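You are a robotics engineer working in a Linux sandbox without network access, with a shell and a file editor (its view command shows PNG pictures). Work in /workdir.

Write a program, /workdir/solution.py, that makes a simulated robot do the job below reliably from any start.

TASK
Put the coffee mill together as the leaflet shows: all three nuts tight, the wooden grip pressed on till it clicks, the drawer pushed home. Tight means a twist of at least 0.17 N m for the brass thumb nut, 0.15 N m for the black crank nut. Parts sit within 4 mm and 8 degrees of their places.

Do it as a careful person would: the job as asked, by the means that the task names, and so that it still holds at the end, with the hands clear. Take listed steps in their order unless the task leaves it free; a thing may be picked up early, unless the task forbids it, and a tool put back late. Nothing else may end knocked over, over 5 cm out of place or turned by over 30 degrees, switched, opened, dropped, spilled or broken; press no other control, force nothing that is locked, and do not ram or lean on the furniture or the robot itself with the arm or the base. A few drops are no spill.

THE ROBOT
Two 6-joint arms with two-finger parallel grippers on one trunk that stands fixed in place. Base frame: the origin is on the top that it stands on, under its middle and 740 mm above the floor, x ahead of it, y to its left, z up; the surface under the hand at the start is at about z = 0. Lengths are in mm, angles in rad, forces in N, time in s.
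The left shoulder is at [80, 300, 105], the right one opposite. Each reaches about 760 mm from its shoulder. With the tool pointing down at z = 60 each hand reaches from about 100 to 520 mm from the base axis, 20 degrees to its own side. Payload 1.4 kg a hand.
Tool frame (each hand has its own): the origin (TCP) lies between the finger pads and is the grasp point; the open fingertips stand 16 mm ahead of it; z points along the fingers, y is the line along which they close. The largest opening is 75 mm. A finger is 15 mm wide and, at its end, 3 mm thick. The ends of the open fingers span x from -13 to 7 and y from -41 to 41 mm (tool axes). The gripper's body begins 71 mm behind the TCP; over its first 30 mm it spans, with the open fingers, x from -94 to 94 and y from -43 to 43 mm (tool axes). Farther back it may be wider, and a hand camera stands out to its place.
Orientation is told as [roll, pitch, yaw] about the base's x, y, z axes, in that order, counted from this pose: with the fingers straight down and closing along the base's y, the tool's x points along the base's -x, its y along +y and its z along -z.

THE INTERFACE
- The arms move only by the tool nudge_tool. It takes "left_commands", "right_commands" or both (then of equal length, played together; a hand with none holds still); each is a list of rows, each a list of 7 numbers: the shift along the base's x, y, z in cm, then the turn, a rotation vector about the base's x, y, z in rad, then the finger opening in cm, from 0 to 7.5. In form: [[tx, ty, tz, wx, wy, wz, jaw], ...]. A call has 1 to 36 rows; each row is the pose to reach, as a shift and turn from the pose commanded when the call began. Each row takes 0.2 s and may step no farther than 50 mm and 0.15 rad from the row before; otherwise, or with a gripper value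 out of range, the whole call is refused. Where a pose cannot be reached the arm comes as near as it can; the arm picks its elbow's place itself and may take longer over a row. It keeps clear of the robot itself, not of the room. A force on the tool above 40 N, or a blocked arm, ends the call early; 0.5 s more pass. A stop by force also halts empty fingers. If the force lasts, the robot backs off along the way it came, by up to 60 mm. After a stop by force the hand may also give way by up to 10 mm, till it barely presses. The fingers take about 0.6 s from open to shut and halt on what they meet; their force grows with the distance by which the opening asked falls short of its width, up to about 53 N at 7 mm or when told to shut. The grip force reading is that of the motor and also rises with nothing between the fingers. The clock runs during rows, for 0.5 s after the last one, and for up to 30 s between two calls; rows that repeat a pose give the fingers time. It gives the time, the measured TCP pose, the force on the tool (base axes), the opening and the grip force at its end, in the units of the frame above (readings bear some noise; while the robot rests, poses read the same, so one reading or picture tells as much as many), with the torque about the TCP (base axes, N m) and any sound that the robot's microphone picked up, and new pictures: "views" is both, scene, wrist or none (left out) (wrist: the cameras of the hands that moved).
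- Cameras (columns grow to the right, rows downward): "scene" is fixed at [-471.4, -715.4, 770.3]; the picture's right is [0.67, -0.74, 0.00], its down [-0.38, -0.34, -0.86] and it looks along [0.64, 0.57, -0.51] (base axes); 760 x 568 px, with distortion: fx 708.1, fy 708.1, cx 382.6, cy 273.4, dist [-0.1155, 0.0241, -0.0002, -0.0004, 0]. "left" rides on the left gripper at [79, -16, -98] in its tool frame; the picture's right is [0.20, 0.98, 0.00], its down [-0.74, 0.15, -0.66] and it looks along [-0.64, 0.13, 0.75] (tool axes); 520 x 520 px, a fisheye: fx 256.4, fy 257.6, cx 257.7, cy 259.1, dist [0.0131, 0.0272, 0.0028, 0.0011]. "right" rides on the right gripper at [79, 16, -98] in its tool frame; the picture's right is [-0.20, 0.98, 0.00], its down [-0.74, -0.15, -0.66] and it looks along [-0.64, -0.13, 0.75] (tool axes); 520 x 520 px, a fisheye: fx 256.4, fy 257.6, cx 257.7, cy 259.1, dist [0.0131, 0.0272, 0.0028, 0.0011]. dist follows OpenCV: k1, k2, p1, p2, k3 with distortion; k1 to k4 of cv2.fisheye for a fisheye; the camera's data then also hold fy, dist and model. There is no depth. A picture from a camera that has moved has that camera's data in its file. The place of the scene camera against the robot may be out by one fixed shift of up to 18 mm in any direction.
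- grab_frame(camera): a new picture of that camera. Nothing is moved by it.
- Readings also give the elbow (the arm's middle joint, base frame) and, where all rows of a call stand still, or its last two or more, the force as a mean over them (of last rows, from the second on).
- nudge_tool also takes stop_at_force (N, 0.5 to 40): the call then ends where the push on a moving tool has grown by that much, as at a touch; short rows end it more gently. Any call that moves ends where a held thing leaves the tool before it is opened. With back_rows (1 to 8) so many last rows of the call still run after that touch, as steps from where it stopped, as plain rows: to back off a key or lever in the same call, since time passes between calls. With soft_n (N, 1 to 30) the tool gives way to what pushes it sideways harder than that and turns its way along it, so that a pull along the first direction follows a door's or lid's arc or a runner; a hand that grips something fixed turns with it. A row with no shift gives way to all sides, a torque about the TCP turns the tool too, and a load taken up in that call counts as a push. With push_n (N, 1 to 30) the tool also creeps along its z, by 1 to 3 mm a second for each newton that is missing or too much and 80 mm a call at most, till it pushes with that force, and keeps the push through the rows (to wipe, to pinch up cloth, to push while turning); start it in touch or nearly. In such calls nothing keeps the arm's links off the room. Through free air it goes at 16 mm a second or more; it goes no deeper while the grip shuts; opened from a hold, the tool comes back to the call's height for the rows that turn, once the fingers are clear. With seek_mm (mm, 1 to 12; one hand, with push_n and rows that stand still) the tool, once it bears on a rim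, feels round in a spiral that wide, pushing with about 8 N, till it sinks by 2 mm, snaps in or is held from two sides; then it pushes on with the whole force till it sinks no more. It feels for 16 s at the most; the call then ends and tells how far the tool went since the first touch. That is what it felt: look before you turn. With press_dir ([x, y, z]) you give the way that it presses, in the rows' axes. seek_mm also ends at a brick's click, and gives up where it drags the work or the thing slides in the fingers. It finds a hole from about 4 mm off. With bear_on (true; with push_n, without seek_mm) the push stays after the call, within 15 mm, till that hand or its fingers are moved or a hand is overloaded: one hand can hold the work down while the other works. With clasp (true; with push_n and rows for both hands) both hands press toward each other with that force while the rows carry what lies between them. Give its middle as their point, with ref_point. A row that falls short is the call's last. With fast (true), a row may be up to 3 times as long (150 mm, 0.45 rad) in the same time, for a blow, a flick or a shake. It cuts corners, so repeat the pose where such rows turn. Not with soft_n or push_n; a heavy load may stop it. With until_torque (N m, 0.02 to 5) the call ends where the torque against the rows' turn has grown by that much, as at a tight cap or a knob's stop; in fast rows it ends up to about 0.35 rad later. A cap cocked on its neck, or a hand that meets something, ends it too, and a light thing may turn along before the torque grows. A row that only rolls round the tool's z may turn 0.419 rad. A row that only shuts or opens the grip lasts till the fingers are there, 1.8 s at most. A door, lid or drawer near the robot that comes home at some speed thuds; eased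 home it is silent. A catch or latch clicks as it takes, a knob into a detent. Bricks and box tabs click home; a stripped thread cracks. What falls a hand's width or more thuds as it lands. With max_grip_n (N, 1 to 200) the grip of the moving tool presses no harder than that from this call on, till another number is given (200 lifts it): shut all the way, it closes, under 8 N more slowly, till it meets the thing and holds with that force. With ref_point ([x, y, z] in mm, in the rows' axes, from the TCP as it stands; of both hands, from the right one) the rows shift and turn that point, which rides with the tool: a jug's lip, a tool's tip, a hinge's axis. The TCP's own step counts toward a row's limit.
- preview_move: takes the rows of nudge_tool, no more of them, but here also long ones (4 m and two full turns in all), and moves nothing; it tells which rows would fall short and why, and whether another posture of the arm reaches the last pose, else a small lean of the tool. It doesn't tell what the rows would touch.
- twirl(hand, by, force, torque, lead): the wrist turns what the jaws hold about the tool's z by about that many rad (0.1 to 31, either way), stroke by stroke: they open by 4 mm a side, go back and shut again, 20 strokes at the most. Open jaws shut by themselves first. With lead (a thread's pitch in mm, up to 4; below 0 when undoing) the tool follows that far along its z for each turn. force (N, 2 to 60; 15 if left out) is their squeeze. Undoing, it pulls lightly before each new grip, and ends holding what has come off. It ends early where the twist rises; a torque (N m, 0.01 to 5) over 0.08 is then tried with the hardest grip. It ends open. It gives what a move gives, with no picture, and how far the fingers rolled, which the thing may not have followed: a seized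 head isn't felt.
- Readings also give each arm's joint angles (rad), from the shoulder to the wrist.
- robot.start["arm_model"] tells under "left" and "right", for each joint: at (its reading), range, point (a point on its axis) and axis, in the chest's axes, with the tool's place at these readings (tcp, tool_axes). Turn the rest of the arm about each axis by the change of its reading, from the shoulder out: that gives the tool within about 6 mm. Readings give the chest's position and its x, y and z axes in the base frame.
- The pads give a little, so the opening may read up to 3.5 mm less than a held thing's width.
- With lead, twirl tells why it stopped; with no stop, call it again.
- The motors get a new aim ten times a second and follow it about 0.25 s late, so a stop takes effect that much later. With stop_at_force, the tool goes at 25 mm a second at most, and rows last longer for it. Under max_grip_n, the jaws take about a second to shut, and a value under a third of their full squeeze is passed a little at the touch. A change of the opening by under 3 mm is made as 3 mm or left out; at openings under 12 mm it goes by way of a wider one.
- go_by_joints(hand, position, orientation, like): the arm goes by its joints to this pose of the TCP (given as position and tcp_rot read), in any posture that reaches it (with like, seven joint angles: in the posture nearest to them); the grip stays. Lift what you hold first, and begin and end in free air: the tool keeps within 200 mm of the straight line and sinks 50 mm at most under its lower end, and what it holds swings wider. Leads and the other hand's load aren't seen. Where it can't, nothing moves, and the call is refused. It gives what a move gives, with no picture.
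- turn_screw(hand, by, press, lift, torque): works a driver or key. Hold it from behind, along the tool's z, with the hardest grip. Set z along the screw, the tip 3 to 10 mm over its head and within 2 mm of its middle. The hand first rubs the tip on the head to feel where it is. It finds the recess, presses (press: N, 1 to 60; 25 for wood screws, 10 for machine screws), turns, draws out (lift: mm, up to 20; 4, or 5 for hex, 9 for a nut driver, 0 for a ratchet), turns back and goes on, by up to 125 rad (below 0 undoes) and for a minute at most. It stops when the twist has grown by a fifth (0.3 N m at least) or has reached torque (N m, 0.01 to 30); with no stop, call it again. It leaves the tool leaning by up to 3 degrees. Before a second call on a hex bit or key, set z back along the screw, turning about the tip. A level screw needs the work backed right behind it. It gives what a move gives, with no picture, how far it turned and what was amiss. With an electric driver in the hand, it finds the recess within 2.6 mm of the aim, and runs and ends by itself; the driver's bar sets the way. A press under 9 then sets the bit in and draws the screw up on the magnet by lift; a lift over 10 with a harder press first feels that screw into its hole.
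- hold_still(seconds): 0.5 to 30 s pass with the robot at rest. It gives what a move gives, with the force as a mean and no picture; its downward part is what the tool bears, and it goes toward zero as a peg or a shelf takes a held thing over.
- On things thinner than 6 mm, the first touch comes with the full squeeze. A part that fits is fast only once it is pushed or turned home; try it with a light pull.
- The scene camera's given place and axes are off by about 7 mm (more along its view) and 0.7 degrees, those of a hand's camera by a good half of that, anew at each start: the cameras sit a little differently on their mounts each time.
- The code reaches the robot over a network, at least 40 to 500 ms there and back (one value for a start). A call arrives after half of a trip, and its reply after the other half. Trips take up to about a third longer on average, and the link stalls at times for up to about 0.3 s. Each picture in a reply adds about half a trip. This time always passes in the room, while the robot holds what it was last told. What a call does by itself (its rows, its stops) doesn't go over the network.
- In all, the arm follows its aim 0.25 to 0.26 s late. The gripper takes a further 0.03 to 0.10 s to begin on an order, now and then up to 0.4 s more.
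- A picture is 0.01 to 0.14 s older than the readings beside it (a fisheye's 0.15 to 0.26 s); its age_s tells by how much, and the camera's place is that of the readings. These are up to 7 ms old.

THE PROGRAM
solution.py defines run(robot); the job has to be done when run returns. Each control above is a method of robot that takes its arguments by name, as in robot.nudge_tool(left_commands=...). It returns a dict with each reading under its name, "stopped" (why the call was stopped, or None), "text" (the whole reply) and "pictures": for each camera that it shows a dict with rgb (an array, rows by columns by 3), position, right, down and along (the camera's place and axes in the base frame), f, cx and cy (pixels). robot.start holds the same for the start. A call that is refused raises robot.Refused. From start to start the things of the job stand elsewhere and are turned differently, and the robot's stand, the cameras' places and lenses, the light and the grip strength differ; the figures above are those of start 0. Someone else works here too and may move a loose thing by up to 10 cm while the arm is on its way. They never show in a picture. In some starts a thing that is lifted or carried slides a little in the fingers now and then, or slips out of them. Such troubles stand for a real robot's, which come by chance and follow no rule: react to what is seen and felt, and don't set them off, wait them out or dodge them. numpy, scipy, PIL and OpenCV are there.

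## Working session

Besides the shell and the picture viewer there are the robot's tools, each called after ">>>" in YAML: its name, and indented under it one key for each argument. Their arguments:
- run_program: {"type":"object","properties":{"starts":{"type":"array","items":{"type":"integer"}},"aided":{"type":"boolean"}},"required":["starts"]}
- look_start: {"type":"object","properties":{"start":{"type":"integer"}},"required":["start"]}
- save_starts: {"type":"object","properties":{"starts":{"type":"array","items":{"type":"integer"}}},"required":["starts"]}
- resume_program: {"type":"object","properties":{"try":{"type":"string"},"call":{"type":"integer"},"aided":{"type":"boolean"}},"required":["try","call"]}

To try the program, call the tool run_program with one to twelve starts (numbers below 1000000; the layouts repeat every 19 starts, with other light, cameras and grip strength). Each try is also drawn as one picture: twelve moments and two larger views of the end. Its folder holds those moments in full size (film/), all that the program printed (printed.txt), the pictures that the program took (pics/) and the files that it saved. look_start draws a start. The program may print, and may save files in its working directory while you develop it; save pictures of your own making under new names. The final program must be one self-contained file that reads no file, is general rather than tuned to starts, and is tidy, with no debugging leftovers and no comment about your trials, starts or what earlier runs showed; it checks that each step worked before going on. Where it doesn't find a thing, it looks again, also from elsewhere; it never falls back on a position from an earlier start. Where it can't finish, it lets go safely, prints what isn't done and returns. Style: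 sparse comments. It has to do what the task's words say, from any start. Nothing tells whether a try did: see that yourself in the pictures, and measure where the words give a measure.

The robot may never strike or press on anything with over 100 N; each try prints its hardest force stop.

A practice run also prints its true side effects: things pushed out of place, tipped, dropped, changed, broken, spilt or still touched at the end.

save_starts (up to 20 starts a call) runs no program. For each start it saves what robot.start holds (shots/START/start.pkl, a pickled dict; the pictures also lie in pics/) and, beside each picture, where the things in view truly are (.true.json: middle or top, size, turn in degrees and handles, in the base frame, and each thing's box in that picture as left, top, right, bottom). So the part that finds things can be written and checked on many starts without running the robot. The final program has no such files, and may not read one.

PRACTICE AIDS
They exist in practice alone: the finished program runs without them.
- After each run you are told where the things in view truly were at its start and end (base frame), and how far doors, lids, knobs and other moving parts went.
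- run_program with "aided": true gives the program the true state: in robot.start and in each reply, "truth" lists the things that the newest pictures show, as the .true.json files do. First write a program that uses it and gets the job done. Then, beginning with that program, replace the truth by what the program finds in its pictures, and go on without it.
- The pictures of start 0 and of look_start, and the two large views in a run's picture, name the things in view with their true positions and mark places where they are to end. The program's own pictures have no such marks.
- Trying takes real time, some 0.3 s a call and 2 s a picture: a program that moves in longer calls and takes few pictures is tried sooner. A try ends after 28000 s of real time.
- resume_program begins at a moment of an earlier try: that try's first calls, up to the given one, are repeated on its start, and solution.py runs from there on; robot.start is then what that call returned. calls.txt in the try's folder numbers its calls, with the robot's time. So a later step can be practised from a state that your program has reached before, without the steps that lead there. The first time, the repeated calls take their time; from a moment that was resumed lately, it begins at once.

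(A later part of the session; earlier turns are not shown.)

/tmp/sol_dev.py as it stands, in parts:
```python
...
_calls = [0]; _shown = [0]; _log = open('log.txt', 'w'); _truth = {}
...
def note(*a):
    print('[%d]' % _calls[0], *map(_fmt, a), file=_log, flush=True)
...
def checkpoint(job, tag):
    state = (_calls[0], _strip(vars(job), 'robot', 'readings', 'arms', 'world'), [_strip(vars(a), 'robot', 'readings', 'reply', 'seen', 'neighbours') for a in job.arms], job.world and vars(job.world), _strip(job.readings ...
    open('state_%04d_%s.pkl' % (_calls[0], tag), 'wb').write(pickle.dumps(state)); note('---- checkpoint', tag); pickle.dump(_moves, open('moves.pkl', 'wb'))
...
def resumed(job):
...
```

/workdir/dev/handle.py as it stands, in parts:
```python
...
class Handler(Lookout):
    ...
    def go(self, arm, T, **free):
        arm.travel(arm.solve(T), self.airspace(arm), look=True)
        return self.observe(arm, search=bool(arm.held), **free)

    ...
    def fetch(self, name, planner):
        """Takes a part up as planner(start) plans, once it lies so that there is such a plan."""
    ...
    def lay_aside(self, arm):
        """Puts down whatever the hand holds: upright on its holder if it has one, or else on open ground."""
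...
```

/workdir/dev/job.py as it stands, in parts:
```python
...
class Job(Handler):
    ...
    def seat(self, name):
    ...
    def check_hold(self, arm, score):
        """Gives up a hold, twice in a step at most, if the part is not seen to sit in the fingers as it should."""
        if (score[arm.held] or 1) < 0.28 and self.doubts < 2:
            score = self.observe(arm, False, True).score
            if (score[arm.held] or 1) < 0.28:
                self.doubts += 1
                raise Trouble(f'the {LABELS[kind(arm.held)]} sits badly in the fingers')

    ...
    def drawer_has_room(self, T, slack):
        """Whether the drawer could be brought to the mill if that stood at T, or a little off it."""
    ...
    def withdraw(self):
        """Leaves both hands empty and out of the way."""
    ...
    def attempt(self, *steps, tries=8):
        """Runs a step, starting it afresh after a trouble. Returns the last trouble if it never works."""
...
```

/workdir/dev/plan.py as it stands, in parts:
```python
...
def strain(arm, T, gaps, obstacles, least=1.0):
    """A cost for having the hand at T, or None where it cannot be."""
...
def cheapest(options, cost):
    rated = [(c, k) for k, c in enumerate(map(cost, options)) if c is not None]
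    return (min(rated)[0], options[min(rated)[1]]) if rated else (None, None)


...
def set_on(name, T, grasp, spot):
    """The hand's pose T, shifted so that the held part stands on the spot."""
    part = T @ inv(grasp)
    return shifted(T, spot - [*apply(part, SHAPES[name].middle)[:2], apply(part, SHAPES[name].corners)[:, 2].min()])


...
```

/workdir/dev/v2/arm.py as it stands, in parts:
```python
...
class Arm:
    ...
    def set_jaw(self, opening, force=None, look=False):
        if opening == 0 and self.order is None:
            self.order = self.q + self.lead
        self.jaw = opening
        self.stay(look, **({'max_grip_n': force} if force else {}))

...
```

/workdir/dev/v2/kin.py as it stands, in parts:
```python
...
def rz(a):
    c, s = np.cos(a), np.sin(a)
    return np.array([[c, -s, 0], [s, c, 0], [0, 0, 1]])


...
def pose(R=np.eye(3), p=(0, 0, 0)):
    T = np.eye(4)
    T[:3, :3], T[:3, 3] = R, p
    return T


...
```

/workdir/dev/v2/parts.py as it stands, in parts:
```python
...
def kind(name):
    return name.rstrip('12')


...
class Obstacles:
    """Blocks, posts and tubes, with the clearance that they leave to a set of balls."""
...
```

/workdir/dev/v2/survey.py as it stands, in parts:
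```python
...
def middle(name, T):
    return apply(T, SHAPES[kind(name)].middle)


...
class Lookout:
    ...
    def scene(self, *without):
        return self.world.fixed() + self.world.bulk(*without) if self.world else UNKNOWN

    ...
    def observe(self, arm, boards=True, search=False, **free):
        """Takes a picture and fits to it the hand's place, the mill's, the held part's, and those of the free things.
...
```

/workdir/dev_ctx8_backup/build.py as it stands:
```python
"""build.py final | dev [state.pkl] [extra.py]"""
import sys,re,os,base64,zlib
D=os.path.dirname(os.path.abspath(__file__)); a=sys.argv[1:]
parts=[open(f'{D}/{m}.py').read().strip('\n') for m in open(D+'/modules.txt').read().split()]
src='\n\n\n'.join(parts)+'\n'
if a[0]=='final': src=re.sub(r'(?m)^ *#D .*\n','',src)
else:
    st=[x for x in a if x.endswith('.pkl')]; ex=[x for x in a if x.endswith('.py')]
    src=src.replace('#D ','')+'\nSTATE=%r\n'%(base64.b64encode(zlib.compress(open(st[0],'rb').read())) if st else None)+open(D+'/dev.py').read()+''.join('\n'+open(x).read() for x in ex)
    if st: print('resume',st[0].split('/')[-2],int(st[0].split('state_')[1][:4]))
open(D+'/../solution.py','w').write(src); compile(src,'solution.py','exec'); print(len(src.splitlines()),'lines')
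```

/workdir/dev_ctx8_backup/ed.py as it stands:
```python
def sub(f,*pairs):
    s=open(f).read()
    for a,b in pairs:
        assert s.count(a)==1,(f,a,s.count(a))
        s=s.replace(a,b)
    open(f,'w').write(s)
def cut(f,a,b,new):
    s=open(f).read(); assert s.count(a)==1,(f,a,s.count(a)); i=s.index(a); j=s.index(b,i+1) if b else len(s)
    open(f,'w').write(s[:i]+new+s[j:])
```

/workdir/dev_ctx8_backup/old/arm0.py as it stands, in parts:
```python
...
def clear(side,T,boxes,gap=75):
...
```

>>> run_program:
  starts: [2,16,9,4,13,0]
  aided: true

```text
start 2: the program ran to its end; ended at 384 s after 108 calls; force stops 0; side effects: none; picture: runs/061_start2/film.png
truly, at the start (base frame, mm): coffee mill body middle [260.0, 120.0, 49.0], turned -90.0 degrees; ring burr middle [225.0, 231.0, 16.0], turned -121.0 degrees; burr spindle middle [230.0, 345.0, 64.0], turned -90.0 degrees; copper hopper middle [342.0, 315.0, 34.0], turned -90.0 degrees; spindle bush middle [311.0, -122.0, 17.0], turned -16.0 degrees; hopper cover middle [241.0, -66.0, 15.0], turned 171.0 degrees; mill crank middle [382.0, -185.0, 20.0], turned 72.0 degrees; brass washer middle [280.0, -195.0, 18.0], turned -90.0 degrees; grounds drawer middle [254.0, 422.0, 31.0], turned -90.0 degrees; brass thumb nut middle [250.0, -144.0, 18.0], turned 82.0 degrees; black crank nut middle [229.0, 20.0, 12.0], turned 105.0 degrees; wooden crank grip middle [354.0, -58.0, 21.0], turned -172.0 degrees; table football ball middle [281.0, -305.0, 22.0], turned 79.0 degrees; small ball dish middle [281.0, -305.0, 10.0], turned -101.0 degrees; burr board middle [280.0, 350.0, 17.0], turned -90.0 degrees; coffee mill leaflet middle [549.0, 139.0, 133.0], turned -84.0 degrees
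truly, at the end (base frame, mm): coffee mill body middle [260.0, 120.0, 49.0], turned -90.0 degrees; ring burr middle [260.0, 120.0, 92.0], turned 144.0 degrees; burr spindle middle [260.0, 120.0, 118.0], turned 89.0 degrees; copper hopper middle [342.0, 315.0, 34.0], turned -90.0 degrees; spindle bush middle [311.0, -122.0, 17.0], turned -16.0 degrees; hopper cover middle [241.0, -66.0, 15.0], turned 171.0 degrees; mill crank middle [382.0, -185.0, 20.0], turned 72.0 degrees; brass washer middle [280.0, -195.0, 18.0], turned -90.0 degrees; grounds drawer middle [254.0, 422.0, 31.0], turned -90.0 degrees; brass thumb nut middle [301.0, 25.0, 10.0], turned -103.0 degrees; brass thumb nut middle [250.0, -144.0, 18.0], turned 82.0 degrees; wooden crank grip middle [354.0, -58.0, 21.0], turned -172.0 degrees; red-striped towel middle [346.0, 571.0, 20.0], its own corners [[441.0, 648.0, 2.0], [374.0, 563.0, 1.0], [283.0, 493.0, 1.0], [299.0, 680.0, 1.0]], 24% lying open; burr board middle [280.0, 350.0, 17.0], turned -90.0 degrees; table football ball middle [281.0, -305.0, 22.0], turned 79.0 degrees; small ball dish middle [281.0, -305.0, 10.0], turned -101.0 degrees
[('ok', 16, []), ('ok', 28, [])]
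108 calls; []

start 16: the program ran to its end; ended at 363 s after 104 calls; force stops 0; side effects: none; picture: runs/061_start16/film.png
truly, at the start (base frame, mm): coffee mill body middle [260.0, 120.0, 49.0], turned -90.0 degrees; ring burr middle [204.0, 277.0, 16.0], turned 94.0 degrees; burr spindle middle [235.0, 350.0, 64.0], turned -91.0 degrees; copper hopper middle [359.0, 280.0, 34.0], turned -135.0 degrees; spindle bush middle [361.0, -16.0, 17.0], turned -171.0 degrees; hopper cover middle [277.0, -60.0, 15.0], turned -90.0 degrees; mill crank middle [325.0, -171.0, 23.0], turned -83.0 degrees; brass washer middle [280.0, -195.0, 18.0], turned -90.0 degrees; grounds drawer middle [260.0, 427.0, 31.0], turned -91.0 degrees; brass thumb nut middle [163.0, -53.0, 12.0], turned 87.0 degrees; brass thumb nut middle [257.0, 6.0, 18.0], turned 151.0 degrees; black crank nut middle [275.0, -151.0, 20.0], turned -27.0 degrees; wooden crank grip middle [146.0, 66.0, 13.0], turned -47.0 degrees; table football ball middle [347.0, -291.0, 22.0], turned 89.0 degrees; small ball dish middle [347.0, -291.0, 10.0], turned -91.0 degrees; burr board middle [285.0, 354.0, 17.0], turned -91.0 degrees
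truly, at the end (base frame, mm): coffee mill body middle [260.0, 120.0, 49.0], turned -90.0 degrees; ring burr middle [259.0, 120.0, 92.0], turned 115.0 degrees; burr spindle middle [260.0, 120.0, 118.0], turned -156.0 degrees; copper hopper middle [359.0, 280.0, 34.0], turned -135.0 degrees; spindle bush middle [361.0, -16.0, 17.0], turned -171.0 degrees; hopper cover middle [277.0, -60.0, 15.0], turned -90.0 degrees; mill crank middle [325.0, -171.0, 23.0], turned -83.0 degrees; brass washer middle [280.0, -195.0, 18.0], turned -90.0 degrees; grounds drawer middle [260.0, 427.0, 31.0], turned -91.0 degrees; brass thumb nut middle [163.0, -53.0, 12.0], turned 87.0 degrees; brass thumb nut middle [257.0, 6.0, 18.0], turned 151.0 degrees; black crank nut middle [275.0, -151.0, 20.0], turned -27.0 degrees; wooden crank grip middle [146.0, 66.0, 13.0], turned -47.0 degrees; red-striped towel middle [346.0, 571.0, 20.0], its own corners [[441.0, 648.0, 2.0], [374.0, 563.0, 1.0], [283.0, 493.0, 1.0], [299.0, 680.0, 1.0]], 24% lying open; burr board middle [285.0, 354.0, 17.0], turned -91.0 degrees; table football ball middle [347.0, -291.0, 22.0], turned 89.0 degrees
[('ok', 27, []), ('ok', 16, [])]
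104 calls; []

start 9: the program ran to its end; ended at 422 s after 107 calls; force stops 0; side effects: none; picture: runs/061_start9/film.png
truly, at the start (base frame, mm): coffee mill body middle [209.0, 121.0, 49.0], turned -92.0 degrees; ring burr middle [148.0, 247.0, 16.0], turned 61.0 degrees; burr spindle middle [180.0, 345.0, 64.0], turned -90.0 degrees; copper hopper middle [280.0, 256.0, 34.0], turned 169.0 degrees; spindle bush middle [290.0, 18.0, 9.0], turned 140.0 degrees; hopper cover middle [212.0, -14.0, 15.0], turned -110.0 degrees; mill crank middle [317.0, -176.0, 19.0], turned -150.0 degrees; brass washer middle [230.0, -195.0, 18.0], turned -90.0 degrees; grounds drawer middle [204.0, 422.0, 31.0], turned -90.0 degrees; brass thumb nut middle [129.0, 19.0, 10.0], turned -44.0 degrees; brass thumb nut middle [165.0, -85.0, 18.0], turned -90.0 degrees; black crank nut middle [328.0, -35.0, 20.0], turned 171.0 degrees; wooden crank grip middle [166.0, -129.0, 21.0], turned 4.0 degrees; table football ball middle [269.0, -328.0, 22.0], turned 65.0 degrees; small ball dish middle [269.0, -328.0, 10.0], turned -115.0 degrees; burr board middle [230.0, 350.0, 17.0], turned -90.0 degrees
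truly, at the end (base frame, mm): coffee mill body middle [209.0, 121.0, 49.0], turned -92.0 degrees; ring burr middle [208.0, 122.0, 92.0], turned 85.0 degrees; burr spindle middle [209.0, 121.0, 118.0], turned -84.0 degrees; copper hopper middle [280.0, 256.0, 34.0], turned 169.0 degrees; spindle bush middle [290.0, 18.0, 9.0], turned 140.0 degrees; hopper cover middle [212.0, -14.0, 15.0], turned -110.0 degrees; mill crank middle [317.0, -176.0, 19.0], turned -150.0 degrees; brass washer middle [230.0, -195.0, 18.0], turned -90.0 degrees; grounds drawer middle [204.0, 422.0, 31.0], turned -90.0 degrees; brass thumb nut middle [129.0, 19.0, 10.0], turned -44.0 degrees; brass thumb nut middle [165.0, -85.0, 18.0], turned -90.0 degrees; black crank nut middle [328.0, -35.0, 20.0], turned 171.0 degrees; wooden crank grip middle [166.0, -129.0, 21.0], turned 4.0 degrees; red-striped towel middle [296.0, 571.0, 20.0], its own corners [[391.0, 648.0, 2.0], [324.0, 563.0, 1.0], [233.0, 493.0, 1.0], [249.0, 680.0, 1.0]], 24% lying open; table football ball middle [269.0, -328.0, 22.0], turned 65.0 degrees; burr board middle [230.0, 350.0, 17.0], turned -90.0 degrees
[('ok', 32, []), ('ok', 15, [])]
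107 calls; []

start 4: the program ran to its end; ended at 304 s after 92 calls; force stops 0; side effects: none; picture: runs/061_start4/film.png
truly, at the start (base frame, mm): coffee mill body middle [331.0, 137.0, 49.0], turned -88.0 degrees; ring burr middle [227.0, 265.0, 15.0], turned 41.0 degrees; burr spindle middle [280.0, 345.0, 64.0], turned -90.0 degrees; copper hopper middle [463.0, 236.0, 30.0], turned -93.0 degrees; spindle bush middle [385.0, -25.0, 17.0], turned -90.0 degrees; hopper cover middle [327.0, -60.0, 15.0], turned -90.0 degrees; mill crank middle [412.0, -114.0, 21.0], turned -84.0 degrees; brass washer middle [330.0, -195.0, 18.0], turned -90.0 degrees; grounds drawer middle [303.0, 422.0, 31.0], turned -90.0 degrees; brass thumb nut middle [231.0, -33.0, 18.0], turned 101.0 degrees; brass thumb nut middle [429.0, -14.0, 18.0], turned -133.0 degrees; black crank nut middle [263.0, -185.0, 20.0], turned 146.0 degrees; wooden crank grip middle [350.0, 17.0, 18.0], turned 59.0 degrees; table football ball middle [372.0, -334.0, 22.0], turned 76.0 degrees; small ball dish middle [372.0, -334.0, 10.0], turned -104.0 degrees; burr board middle [330.0, 350.0, 17.0], turned -90.0 degrees
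truly, at the end (base frame, mm): coffee mill body middle [331.0, 137.0, 49.0], turned -88.0 degrees; ring burr middle [331.0, 137.0, 92.0], turned -20.0 degrees; burr spindle middle [329.0, 138.0, 118.0], turned -156.0 degrees; copper hopper middle [463.0, 236.0, 30.0], turned -93.0 degrees; spindle bush middle [385.0, -25.0, 17.0], turned -90.0 degrees; hopper cover middle [327.0, -60.0, 15.0], turned -90.0 degrees; mill crank middle [412.0, -114.0, 21.0], turned -84.0 degrees; brass washer middle [330.0, -195.0, 18.0], turned -90.0 degrees; grounds drawer middle [304.0, 422.0, 31.0], turned -90.0 degrees; brass thumb nut middle [231.0, -33.0, 18.0], turned 101.0 degrees; brass thumb nut middle [429.0, -14.0, 18.0], turned -133.0 degrees; black crank nut middle [263.0, -185.0, 20.0], turned 146.0 degrees; wooden crank grip middle [350.0, 17.0, 18.0], turned 59.0 degrees; red-striped towel middle [396.0, 571.0, 20.0], its own corners [[491.0, 648.0, 2.0], [424.0, 563.0, 1.0], [333.0, 493.0, 1.0], [349.0, 680.0, 1.0]], 24% lying open; burr board middle [330.0, 350.0, 17.0], turned -90.0 degrees; table football ball middle [372.0, -334.0, 22.0], turned 76.0 degrees
[('ok', 15, []), ('ok', 15, [])]
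92 calls; []

start 13: the program ran to its end; ended at 567 s after 149 calls; force stops 0; side effects: none; picture: runs/061_start13/film.png
truly, at the start (base frame, mm): coffee mill body middle [320.0, 124.0, 49.0], turned -89.0 degrees; ring burr middle [246.0, 270.0, 16.0], turned -14.0 degrees; burr spindle middle [280.0, 345.0, 64.0], turned -90.0 degrees; copper hopper middle [467.0, 243.0, 26.0], turned 92.0 degrees; spindle bush middle [315.0, -11.0, 17.0], turned 92.0 degrees; hopper cover middle [247.0, -9.0, 15.0], turned -71.0 degrees; mill crank middle [391.0, -69.0, 21.0], turned -138.0 degrees; brass washer middle [332.0, -194.0, 18.0], turned -89.0 degrees; grounds drawer middle [303.0, 422.0, 31.0], turned -90.0 degrees; brass thumb nut middle [426.0, -206.0, 18.0], turned 154.0 degrees; brass thumb nut middle [339.0, -152.0, 18.0], turned 75.0 degrees; black crank nut middle [211.0, -81.0, 14.0], turned -20.0 degrees; wooden crank grip middle [250.0, -203.0, 21.0], turned -26.0 degrees; table football ball middle [326.0, -319.0, 22.0], turned 72.0 degrees; small ball dish middle [326.0, -319.0, 10.0], turned -108.0 degrees; burr board middle [330.0, 350.0, 17.0], turned -90.0 degrees
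truly, at the end (base frame, mm): coffee mill body middle [320.0, 124.0, 49.0], turned -89.0 degrees; ring burr middle [319.0, 124.0, 92.0], turned -49.0 degrees; burr spindle middle [316.0, 126.0, 117.0], turned 156.0 degrees; copper hopper middle [467.0, 243.0, 26.0], turned 92.0 degrees; spindle bush middle [315.0, -11.0, 17.0], turned 92.0 degrees; hopper cover middle [247.0, -9.0, 15.0], turned -71.0 degrees; mill crank middle [391.0, -69.0, 21.0], turned -138.0 degrees; brass washer middle [332.0, -194.0, 18.0], turned -89.0 degrees; grounds drawer middle [304.0, 422.0, 31.0], turned -90.0 degrees; brass thumb nut middle [426.0, -206.0, 18.0], turned 154.0 degrees; brass thumb nut middle [339.0, -152.0, 18.0], turned 75.0 degrees; black crank nut middle [211.0, -81.0, 14.0], turned -20.0 degrees; wooden crank grip middle [250.0, -203.0, 21.0], turned -26.0 degrees; red-striped towel middle [396.0, 571.0, 20.0], its own corners [[491.0, 648.0, 2.0], [424.0, 563.0, 1.0], [333.0, 493.0, 1.0], [349.0, 680.0, 1.0]], 24% lying open; table football ball middle [326.0, -319.0, 22.0], turned 72.0 degrees; burr board middle [330.0, 350.0, 17.0], turned -90.0 degrees
[('ok', 57, []), ('ok', 30, [])]
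149 calls; []

start 0: the program ran to its end; ended at 771 s after 199 calls; force stops 0; side effects: none; picture: runs/061_start0/film.png
truly, at the start (base frame, mm): coffee mill body middle [285.0, 27.0, 49.0], turned -85.0 degrees; ring burr middle [233.0, 148.0, 16.0], turned -113.0 degrees; burr spindle middle [230.0, 245.0, 64.0], turned -90.0 degrees; copper hopper middle [364.0, 158.0, 34.0], turned 176.0 degrees; spindle bush middle [307.0, -51.0, 9.0], turned 151.0 degrees; hopper cover middle [277.0, -160.0, 15.0], turned -90.0 degrees; mill crank middle [367.0, -205.0, 21.0], turned -109.0 degrees; brass washer middle [280.0, -295.0, 18.0], turned -90.0 degrees; grounds drawer middle [254.0, 322.0, 31.0], turned -90.0 degrees; brass thumb nut middle [236.0, -96.0, 18.0], turned -31.0 degrees; brass thumb nut middle [207.0, -142.0, 18.0], turned -16.0 degrees; black crank nut middle [270.0, -238.0, 20.0], turned 11.0 degrees; wooden crank grip middle [339.0, -302.0, 21.0], turned 52.0 degrees; burr board middle [280.0, 250.0, 17.0], turned -90.0 degrees; crank board middle [280.0, -210.0, 10.0], turned -90.0 degrees; red-striped towel middle [346.0, 471.0, 20.0], its own corners [[441.0, 548.0, 2.0], [374.0, 463.0, 1.0], [283.0, 393.0, 1.0], [299.0, 580.0, 1.0]], 24% lying open
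truly, at the end (base frame, mm): coffee mill body middle [285.0, 27.0, 49.0], turned -85.0 degrees; ring burr middle [286.0, 27.0, 92.0], turned -89.0 degrees; burr spindle middle [285.0, 27.0, 118.0], turned 113.0 degrees; copper hopper middle [364.0, 158.0, 34.0], turned 176.0 degrees; hopper cover middle [277.0, -160.0, 15.0], turned -90.0 degrees; mill crank middle [367.0, -205.0, 21.0], turned -109.0 degrees; brass washer middle [280.0, -295.0, 18.0], turned -90.0 degrees; grounds drawer middle [254.0, 322.0, 31.0], turned -90.0 degrees; brass thumb nut middle [236.0, -96.0, 18.0], turned -31.0 degrees; black crank nut middle [270.0, -238.0, 20.0], turned 11.0 degrees; wooden crank grip middle [339.0, -302.0, 21.0], turned 52.0 degrees; table football ball middle [284.0, -437.0, 22.0], turned 106.0 degrees; red-striped towel middle [346.0, 471.0, 20.0], its own corners [[441.0, 548.0, 2.0], [374.0, 463.0, 1.0], [283.0, 393.0, 1.0], [299.0, 580.0, 1.0]], 24% lying open; small ball dish middle [284.0, -437.0, 10.0], turned -74.0 degrees; burr board middle [280.0, 250.0, 17.0], turned -90.0 degrees; crank board middle [280.0, -210.0, 10.0], turned -90.0 degrees
[('ok', 105, ['68 the spindle sits badly in the fingers', '112 the spindle sits badly in the fingers']), ('ok', 31, [])]
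199 calls; []
```

```bash
cd /workdir/dev; OBS=1 ./lg 061_start0 230 42 165 | grep -v "sink\|peck\|   at \|checkpoint" | cut -c1-210 | head -90; ./lg 061_start13 170 42 100 | grep "shift\|plan\|put down\|locate"
```

```text
[43] gripped spindle 9 9.80 [-0.04 -1.21 -0.45][-0.2 0. -0.3]
[43] obs [1.26 0.11 0.63][-0.6 -0.5 0.3] mill [ 0.61 -0.68 0.01] (spindle [ 0.26 -0.49 -0.1 ][ 0. -0.2 -0.8]) rin:51 bod:63 spi:55 boa:44 cup:47
[43] in hand [-0.41 0.11 0.01][ 0.1 -0.4 0.4] 0.22
[45] slipped 0.41 0.43 [0.44] [-0.15 -0.04 -0.63][-0. -1.1 -0. ]
[45] obs [-0.89 0.06 0.18][-0.4 -0.4 0.5] mill [-3.33 0.07 -0.02] spindle [ 0.44 0.1 -0.12][ 0.1 -0.2 -0.1] -0.24 rin:46 bod:60 boa:44 boa:48 cup:49 spi:41
[46] DROPPED [238.38 190.76 72.61]
[47] ===== recover
[48] obs [-0.17 -0.5 1.83][-0.4 -0.6 0. ] mill [-0.39 -0.32 -0. ] rin:47 bod:53 boa:60 boa:62 cup:45
[48] locate spindle [(97 0.54 3.79 3.79)] [([242 138 19] [1 37] 101 94)]
[48] shift spindle 94.98 -> left [150. 15.27 0. ] 125 6.63 30.02 23.02 101.98
[49] obs [ 0.19 -1.34 -0.23][-0.1 -0.3 0.7] mill [ 2.15 -0.16 0.02] (spindle [-0.19 1.9 -0.4 ][-0.3 -0.2 0.3]) rin:66 bod:52 spi:51 boa:68 cup:32
[52] gripped spindle 9 9.80 [-0.43 0.6 -0.92][ 0.1 0.2 -0.1]
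[52] obs [ 0.8 -3.16 -1.08][-0.1 -0.3 -0.2] mill [ 1.58 -0.7 0.03] (spindle [ 0.91 0.13 -0.15][ 0.1 0.1 -1. ]) bod:53 spi:54 boa:71 cup:22
[52] in hand [ 0.86 -0.18 -1.18][-0.3 -0.3 0. ] -0.04
[54] slipped 0.46 0.45 [0.45] [-0.18 0.08 0.38][ 0.1 -0.4 0.2]
[54] obs [ 0.01 -1.82 -0.48][ 0.4 -0.1 0.1] mill [-0.03 2.68 -0.05] spindle [-0.22 -0.08 0.06][ 0. -0.1 0. ] 0.02 rin:45 bod:58 boa:55 spi:45
[56] put down spindle [-0.39 -4.31 2.36][-0.9 -0.1 -0.3] 100.76
[59] obs [-2.56 -0.41 -1.4 ][-0.2 -0.2 -0.1] mill [-1.55 1.51 -0.02] bod:55 boa:65
[59] locate spindle [(97 0.38 2.16 2.16)] [([157 6 9] [-13 31] 131 97)]
[59] plan spindle right 8.71 36.12 60 [ 9.83 0. 63.98]
[61] obs [-2.73 -2.86 -2.14][-0.4 -0.4 0.1] mill [ 0.81 0.58 -0. ] (spindle [0.75 0.51 0.25][ 1.3 -0.2 0.5]) rin:49 bod:50 spi:47 boa:58 boa:31 cup:38
[64] gripped spindle 8.70 9.80 [0.43 1.78 1.14][ 0.1 -0.2 -0.4]
[64] obs [ 0.27 -2.42 -3.32][-0.1 -0.5 0.2] mill [2.72 0.51 0. ] (spindle [3.53 0.98 0.1 ][ 0.4 0. -0. ]) bod:46 spi:31 boa:61 cup:45
[64] in hand [ 1.17 0.75 -0.97][-0.8 -1.3 -0.2] -0.65
[66] slipped 0.24 0.25 [0.26] [ 0.65 -0.44 -0.69][0.1 0.5 0.1]
[66] obs [ 0.62 0.99 -1.36][-0.4 -0. -0. ] mill [-1.4 -2.24 0.01] spindle [-0.13 -0.27 -0.32][ 0.1 0.3 -0. ] -0.22 rin:35 bod:56 spi:23
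[66] at mill 0.57
[67] watch left [ 62.51 165.67 1.66] [ 0.43 0.07 -0.9 ]
[67] obs [ 2.64 -1.26 -1.32][-0. -0. -0.5] mill [-0. 0. 0.] (spindle [-1.12 0.72 1.65][ 0.2 -0.9 -0. ]) rin:55 bod:56 spi:48
[67] cross [0.46 0.25] [ 1.29 -1.36 -1.22][0.3 1.2 1.1] -1.62
[68] slipped 0.25 0.25 [0.28] [ 3.63 -0.25 -1.25][0.1 1.1 0.4]
[68] obs [ 0.12 0.63 -1.41][-0.2 -0.1 0. ] mill [-0.27 -1.42 0. ] spindle [ 0.78 -0.04 0.11][-0. -0.2 0. ] -0.29 rin:45 bod:51 spi:25
[68] TROUBLE the spindle sits badly in the fingers
[70] slipped 0.35 0.36 [0.37] [ 0.76 0.61 -0.78][-0.6 -0.3 -0.1]
[70] obs [-7.99 -5.05 -0.15][-0.8 -0.4 0.3] mill [-4.91 2.08 -0. ] spindle [ 0.5 0.18 -0.04][-0.4 -0.2 -0.1] -0.38 bod:41 boa:54 boa:45 spi:36
[72] put down spindle [-1.76 -1.97 3.02][-0.3 0.7 0.1] 70.98
[76] obs [-2.27 0.74 -0.49][-0.4 -0.7 -0.2] mill [ 1.64 -0.86 0. ] rin:58 bod:55 boa:72 boa:58
[78] obs [-5.72 -4.36 0.09][-0.7 -0.1 0.8] mill [-0.05 1.58 0.01] rin:41 bod:42 boa:39 boa:48
[78] locate spindle [(97 0.43 2.74 2.74)] [([157 -52 9] [-13 32] 121 97)]
[78] shift spindle 98.59 -> right [150. 15.27 0. ] -90 6.33 8.59 8.59 98.59
[79] obs [-1.91 -3.78 -0.11][-0.4 -0.5 -0.4] mill [ 0.99 0.05 -0.01] (spindle [ 1.57 -0.13 -0.02][ 0.3 -0.3 -0.4]) bod:43 spi:45 boa:52
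[82] gripped spindle 9 9.80 [-1.19 -0.55 0.24][-0.2 0.3 0.1]
[82] obs [-4.54 -4.93 -0.74][-0.1 -0.5 0.1] mill [ 2.37 0.58 -0.01] (spindle [ 0.6 0.84 -0.1 ][ 0.4 0. -1.4]) bod:35 spi:28 boa:53 boa:39
[82] in hand [-4.15 -3.2 0.72][ 0.5 -0.7 2.6] -1.22
[84] slipped 0.33 0.36 [0.41] [-1.78 3. 3.36][ 0.1 -0. -2.5]
[84] obs [-3.33 -2.32 -2.27][-0.4 -0.6 -0.6] mill [-3.71 -1.99 0.01] spindle [-0.05 0.12 0.17][-0. 0. -2.3] 0.15 rin:34 bod:44 boa:77 cup:53 spi:37
[86] put down spindle [-0.29 -1. -1.12][-0.1 0. -0.2] 99.15
[90] obs [-4.59 1.26 -3.88][ 0.5 -0.6 -0.8] mill [ 0.61 -0.2 0. ] bod:67 boa:68
[90] locate spindle [(97 0.42 2.59 2.59)] [([158 9 9] [-13 32] 139 97)]
[90] plan spindle right 8.61 43.18 55 [ 9.09 0. 64.81]
[92] obs [-0.7 -3.06 -2.32][-0.2 -0.2 0.3] mill [ 3.18 2.74 -0. ] (spindle [-0.56 -2.28 -0.67][0. 0.2 0.2]) bod:52 spi:47 boa:50 boa:26 cup:37
[95] gripped spindle 8.70 9.80 [ 0.49 0.51 -0.6 ][-0.1 -0.4 -0.5]
[95] obs [ 1.44 -1.17 -3.06][0.3 0.1 0.4] mill [1.17 0.38 0. ] (spindle [ 2.07 0.87 -0.2 ][0.5 0.1 0.4]) bod:44 spi:30
[95] in hand [ 1.2 1.13 -1.16][-0.9 -0.1 -0.5] -0.16
[97] slipped 0.21 0.24 [0.28] [ 1.36 -0.65 1.66][0.2 1.9 0.9]
[97] obs [ 0.3 1.48 -1.75][-0.2 -0.2 0. ] mill [-0.68 -3.32 0. ] spindle [-0.48 0.25 -0.04][0.1 0.9 0.6] 0.15 rin:39 bod:52 spi:25
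[97] at mill 0.53
[98] watch left [ 75.45 200.58 1.97] [ 0.33 0.02 -0.94]
[98] obs [ 3.5 -1.19 -1.66][ 0.1 -0.1 -0.1] mill [-0. 0. 0.] (spindle [ 0.47 -0.69 -1.84][-0.4 -0.6 -0. ]) rin:51 bod:47 spi:50
[98] cross [0.44 0.27] [-0.44 0.01 2.21][-0. 0.7 -0. ] 2.03
[99] slipped 0.29 0.29 [0.29] [ 0.6 -0.06 -0.42][-0.1 0.1 0.1]
[99] obs [ 0.19 0.71 -1.86][-0.3 -0.1 0. ] mill [-0.44 -1.59 -0. ] spindle [ 0.15 -0.07 -0.12][-0.1 0. 0. ] -0.21 rin:36 bod:50 spi:29
[100] obs [-0.27 -0.09 -1.78][-0.4 -0.2 0. ] mill [ 0.61 0.2 -0.01] spindle [ 0.27 -0.02 0.1 ][0.2 0.2 0.3] -0.03 rin:35 bod:54 spi:30
[100] at [ 1.64 1.4 13.07] 0.66 [-0.90 0.50 -0.20] [([286 28 131] [75 186] -26 1)]
[103] slipped 0.29 0.28 [0.29] [-1.21 -0.18 -1.13][ 0.1 -1.1 0.2]
[103] obs [-0.11 -0.19 -1.54][-0.2 -0.5 0. ] mill [ 0.26 0.42 -0. ] spindle [ 0.04 -0.08 0.01][ 0.2 -0.1 0.3] 0.01 rin:33 bod:56 spi:29
[103] at [1.33 1.88 5.69] 0.83 [-2.20 -1.90 3.30] [([286 29 124] [68 179] -26 1)]
[103] HELD UP
[104] push on 9 [-0.67 -0.94] [1.75 0.36 5.8 ] None
[105] slipped 0.29 0.25 [0.28] [-2.39 0.19 -1.95][-0. -2. -0.]
[105] obs [-0.19 0.01 -2.35][-0. -0.6 0. ] mill [ 0.42 -0.03 -0. ] spindle [-0.02 -0.04 0. ][ 0.2 -0.3 0.3] 0.03 rin:43 bod:53 spi:29
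[105] at [1.11 0.73 4.91] 0.89 [-3.50 3 3] [([286 28 123] [67 179] -26 1)]
[105] HELD UP
[108] slipped 0.29 0.29 [0.3] [-0.04 -0.28 0.1 ][ 0.1 -0.1 0.2]
[108] obs [ 0.15 -0.12 -1.61][-0.2 -0.4 -0. ] mill [-0.34 0.26 0. ] spindle [0.15 0.04 0.1 ][ 0.1 -0.1 0.2] 0.03 rin:30 bod:54 spi:28
[109] obs [ 4.27 -2.83 -1.33][-0. -0.2 -0.8] mill [-0. 0. 0.] (spindle [-1.49 0.44 -0.26][ 0. 0.1 -0. ]) rin:33 bod:45 spi:47
[109] cross [0.33 0.29] [-1.25 0.33 -1.67][-0.1 -1.1 -0.1] -0.61
[109] at [0.28 0.1 5.8 ] 0.74 [-2.20 -4 3.30] [([287 28 124] [68 179] -26 1)]
[109] HELD UP
[110] push on 9 [-0.67 -0.94] [0.24 0.4 6.19] None
[111] slipped 0.26 0.26 [0.28] [-2.06 0.2 2.2 ][-0. -0.5 -0.3]
[111] obs [ 0.05 -0.07 -2.12][-0.1 -0.4 0. ] mill [-0.12 0.15 -0. ] spindle [ 0.09 -0.04 0.03][ 0. -0.1 -0. ] -0.01 rin:24 bod:56 spi:26
[112] slipped 0.25 0.27 [0.29] [-2.53 0.47 1.91][-0.1 -0.8 -0.5]
[112] obs [-0.07 -0.03 -2.24][-0.1 -0.5 -0. ] mill [ 0.17 0.07 -0. ] spindle [ 0.04 -0.05 0.05][ 0.1 -0.1 0. ] 0.04 rin:28 bod:55 spi:26
[112] TROUBLE the spindle sits badly in the fingers
[115] slipped 0.34 0.36 [0.38] [ 1.58 -0.58 0.85][0. 1.3 0.2]
[115] obs [-7.38 -4.33 -0.09][-0.7 -0.4 0.3] mill [-5.82 1.57 0. ] spindle [ 0.25 -0.3 0.04][-0. 0.7 -0. ] -0.01 bod:42 boa:53 boa:46 spi:34
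[117] put down spindle [-1.11 -1.69 2.72][-0.6 0.5 -0.3] 64.69
[121] obs [-3.35 0.64 -0.45][-0.3 -0.9 -0.1] mill [ 1.34 -1.02 0. ] rin:49 bod:52 boa:71 boa:58
[123] obs [-9.71 -3.38 0.15][-0.7 -0.5 0.2] mill [-2.48 1.86 0. ] rin:40 bod:41 boa:56 boa:48
[49] locate spindle NOT SEEN 0.36
[50] locate spindle [(97 0.43 2.72 2.72)] [([209 334 14] [-16 44] -112 102)]
[50] shift spindle 117.07 -> left [150. 101.68 0. ] -115 15.90 18.07 2.07 117.07
[58] put down spindle [-0.77 0.02 -1.24][ 0.3 0.2 -0.1] 114.02
[62] locate spindle [(97 0.43 2.75 2.75)] [([144 108 9] [-14 32] -152 97)]
[62] shift spindle 97.72 -> left [375. 311.68 8. ] -100 6.46 2.28 2.28 97.72
[70] put down spindle [-0.82 0.53 1.19][ 0.1 -0.1 0. ] 98.06
[74] locate spindle [(97 0.48 3.30 3.30)] [([371 309 17] [-6 40] -92 97)]
[74] plan spindle left 8.47 38.38 60 [ 9.83 0. 63.98]
```

```bash
cd /workdir/dev; python - <<'EOF'
from ed import *
sub('job.py', ("""        if (score[arm.held] or 1) < 0.28 and self.doubts < 2:
            score = self.observe(arm, False, True).score
            if (score[arm.held] or 1) < 0.28:
""", """        least = 0.28 if arm.grasp[2, 2] < -0.6 else 0.19
        if (score[arm.held] or 1) < least and self.doubts < 2:
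            score = self.observe(arm, False, True).score
            if (score[arm.held] or 1) < least:
"""))
EOF
cat > x10.py <<'EOF'
def _run(robot):
    job = resumed(Job(robot)); job.step = 0
    job.attempt(job.survey)
    w = job.world; r = np.random.default_rng(int(w.home[0, 3] * 100) + SEED)
    def planner(name): return job.planner(name, turns=np.arange(12) * np.pi / 6) if name == 'crank' else job.planner(name)
    def drop(name, share):
        a = middle(name, w.things[name]); plan = job.fetch(name, planner(name)); arm = plan.arm
        b = job.seat(name)[:3, 3]
        p = a + (b - a) * share + r.normal(size=3) * [8, 8, 0]; p[2] = 55 + 90 * share
        _, T = cheapest([set_on(kind(name), pose(rz(y)) @ arm.tool, arm.grasp, p) for y in np.arange(-3, 4) * np.pi / 12], lambda T: strain(arm, T, [arm.gap + 14], Obstacles(job.scene()), 5))
        if T is not None: job.go(arm, T)
        arm.lost[name] = arm.part; arm.held = None; arm.set_jaw(min(arm.gap + 14, 75)); note('DROPPED', name, p, T is not None)
        job.withdraw()
    def take(name):
        plan = job.fetch(name, planner(name)); job.lay_aside(plan.arm)
    out = []
    for name in ('hopper', 'crank', ('drawer', 'cover', 'ring')[r.integers(3)]):
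        if name == 'drawer' and not job.drawer_has_room(w.things['body'], 0): name = 'cover'
        note('===== drop', name); t = job.attempt(drop, name, r.uniform(0.05, 0.55), tries=1); _troubles.clear()
        if t: out.append(('drop', name, str(t))); job.withdraw(); continue
        note('===== recover', name); job.step = 2; checkpoint(job, 'step' + name); n = _calls[0]
        try: t = job.attempt(take, name, tries=3)
        except Trouble as e: t = e
        out.append((name, str(t or 'ok'), _calls[0] - n, list(_troubles))); _troubles.clear(); job.withdraw()
    print(out)
SEED = 0
EOF
python build.py dev x10.py
```

```text
3080 lines
```

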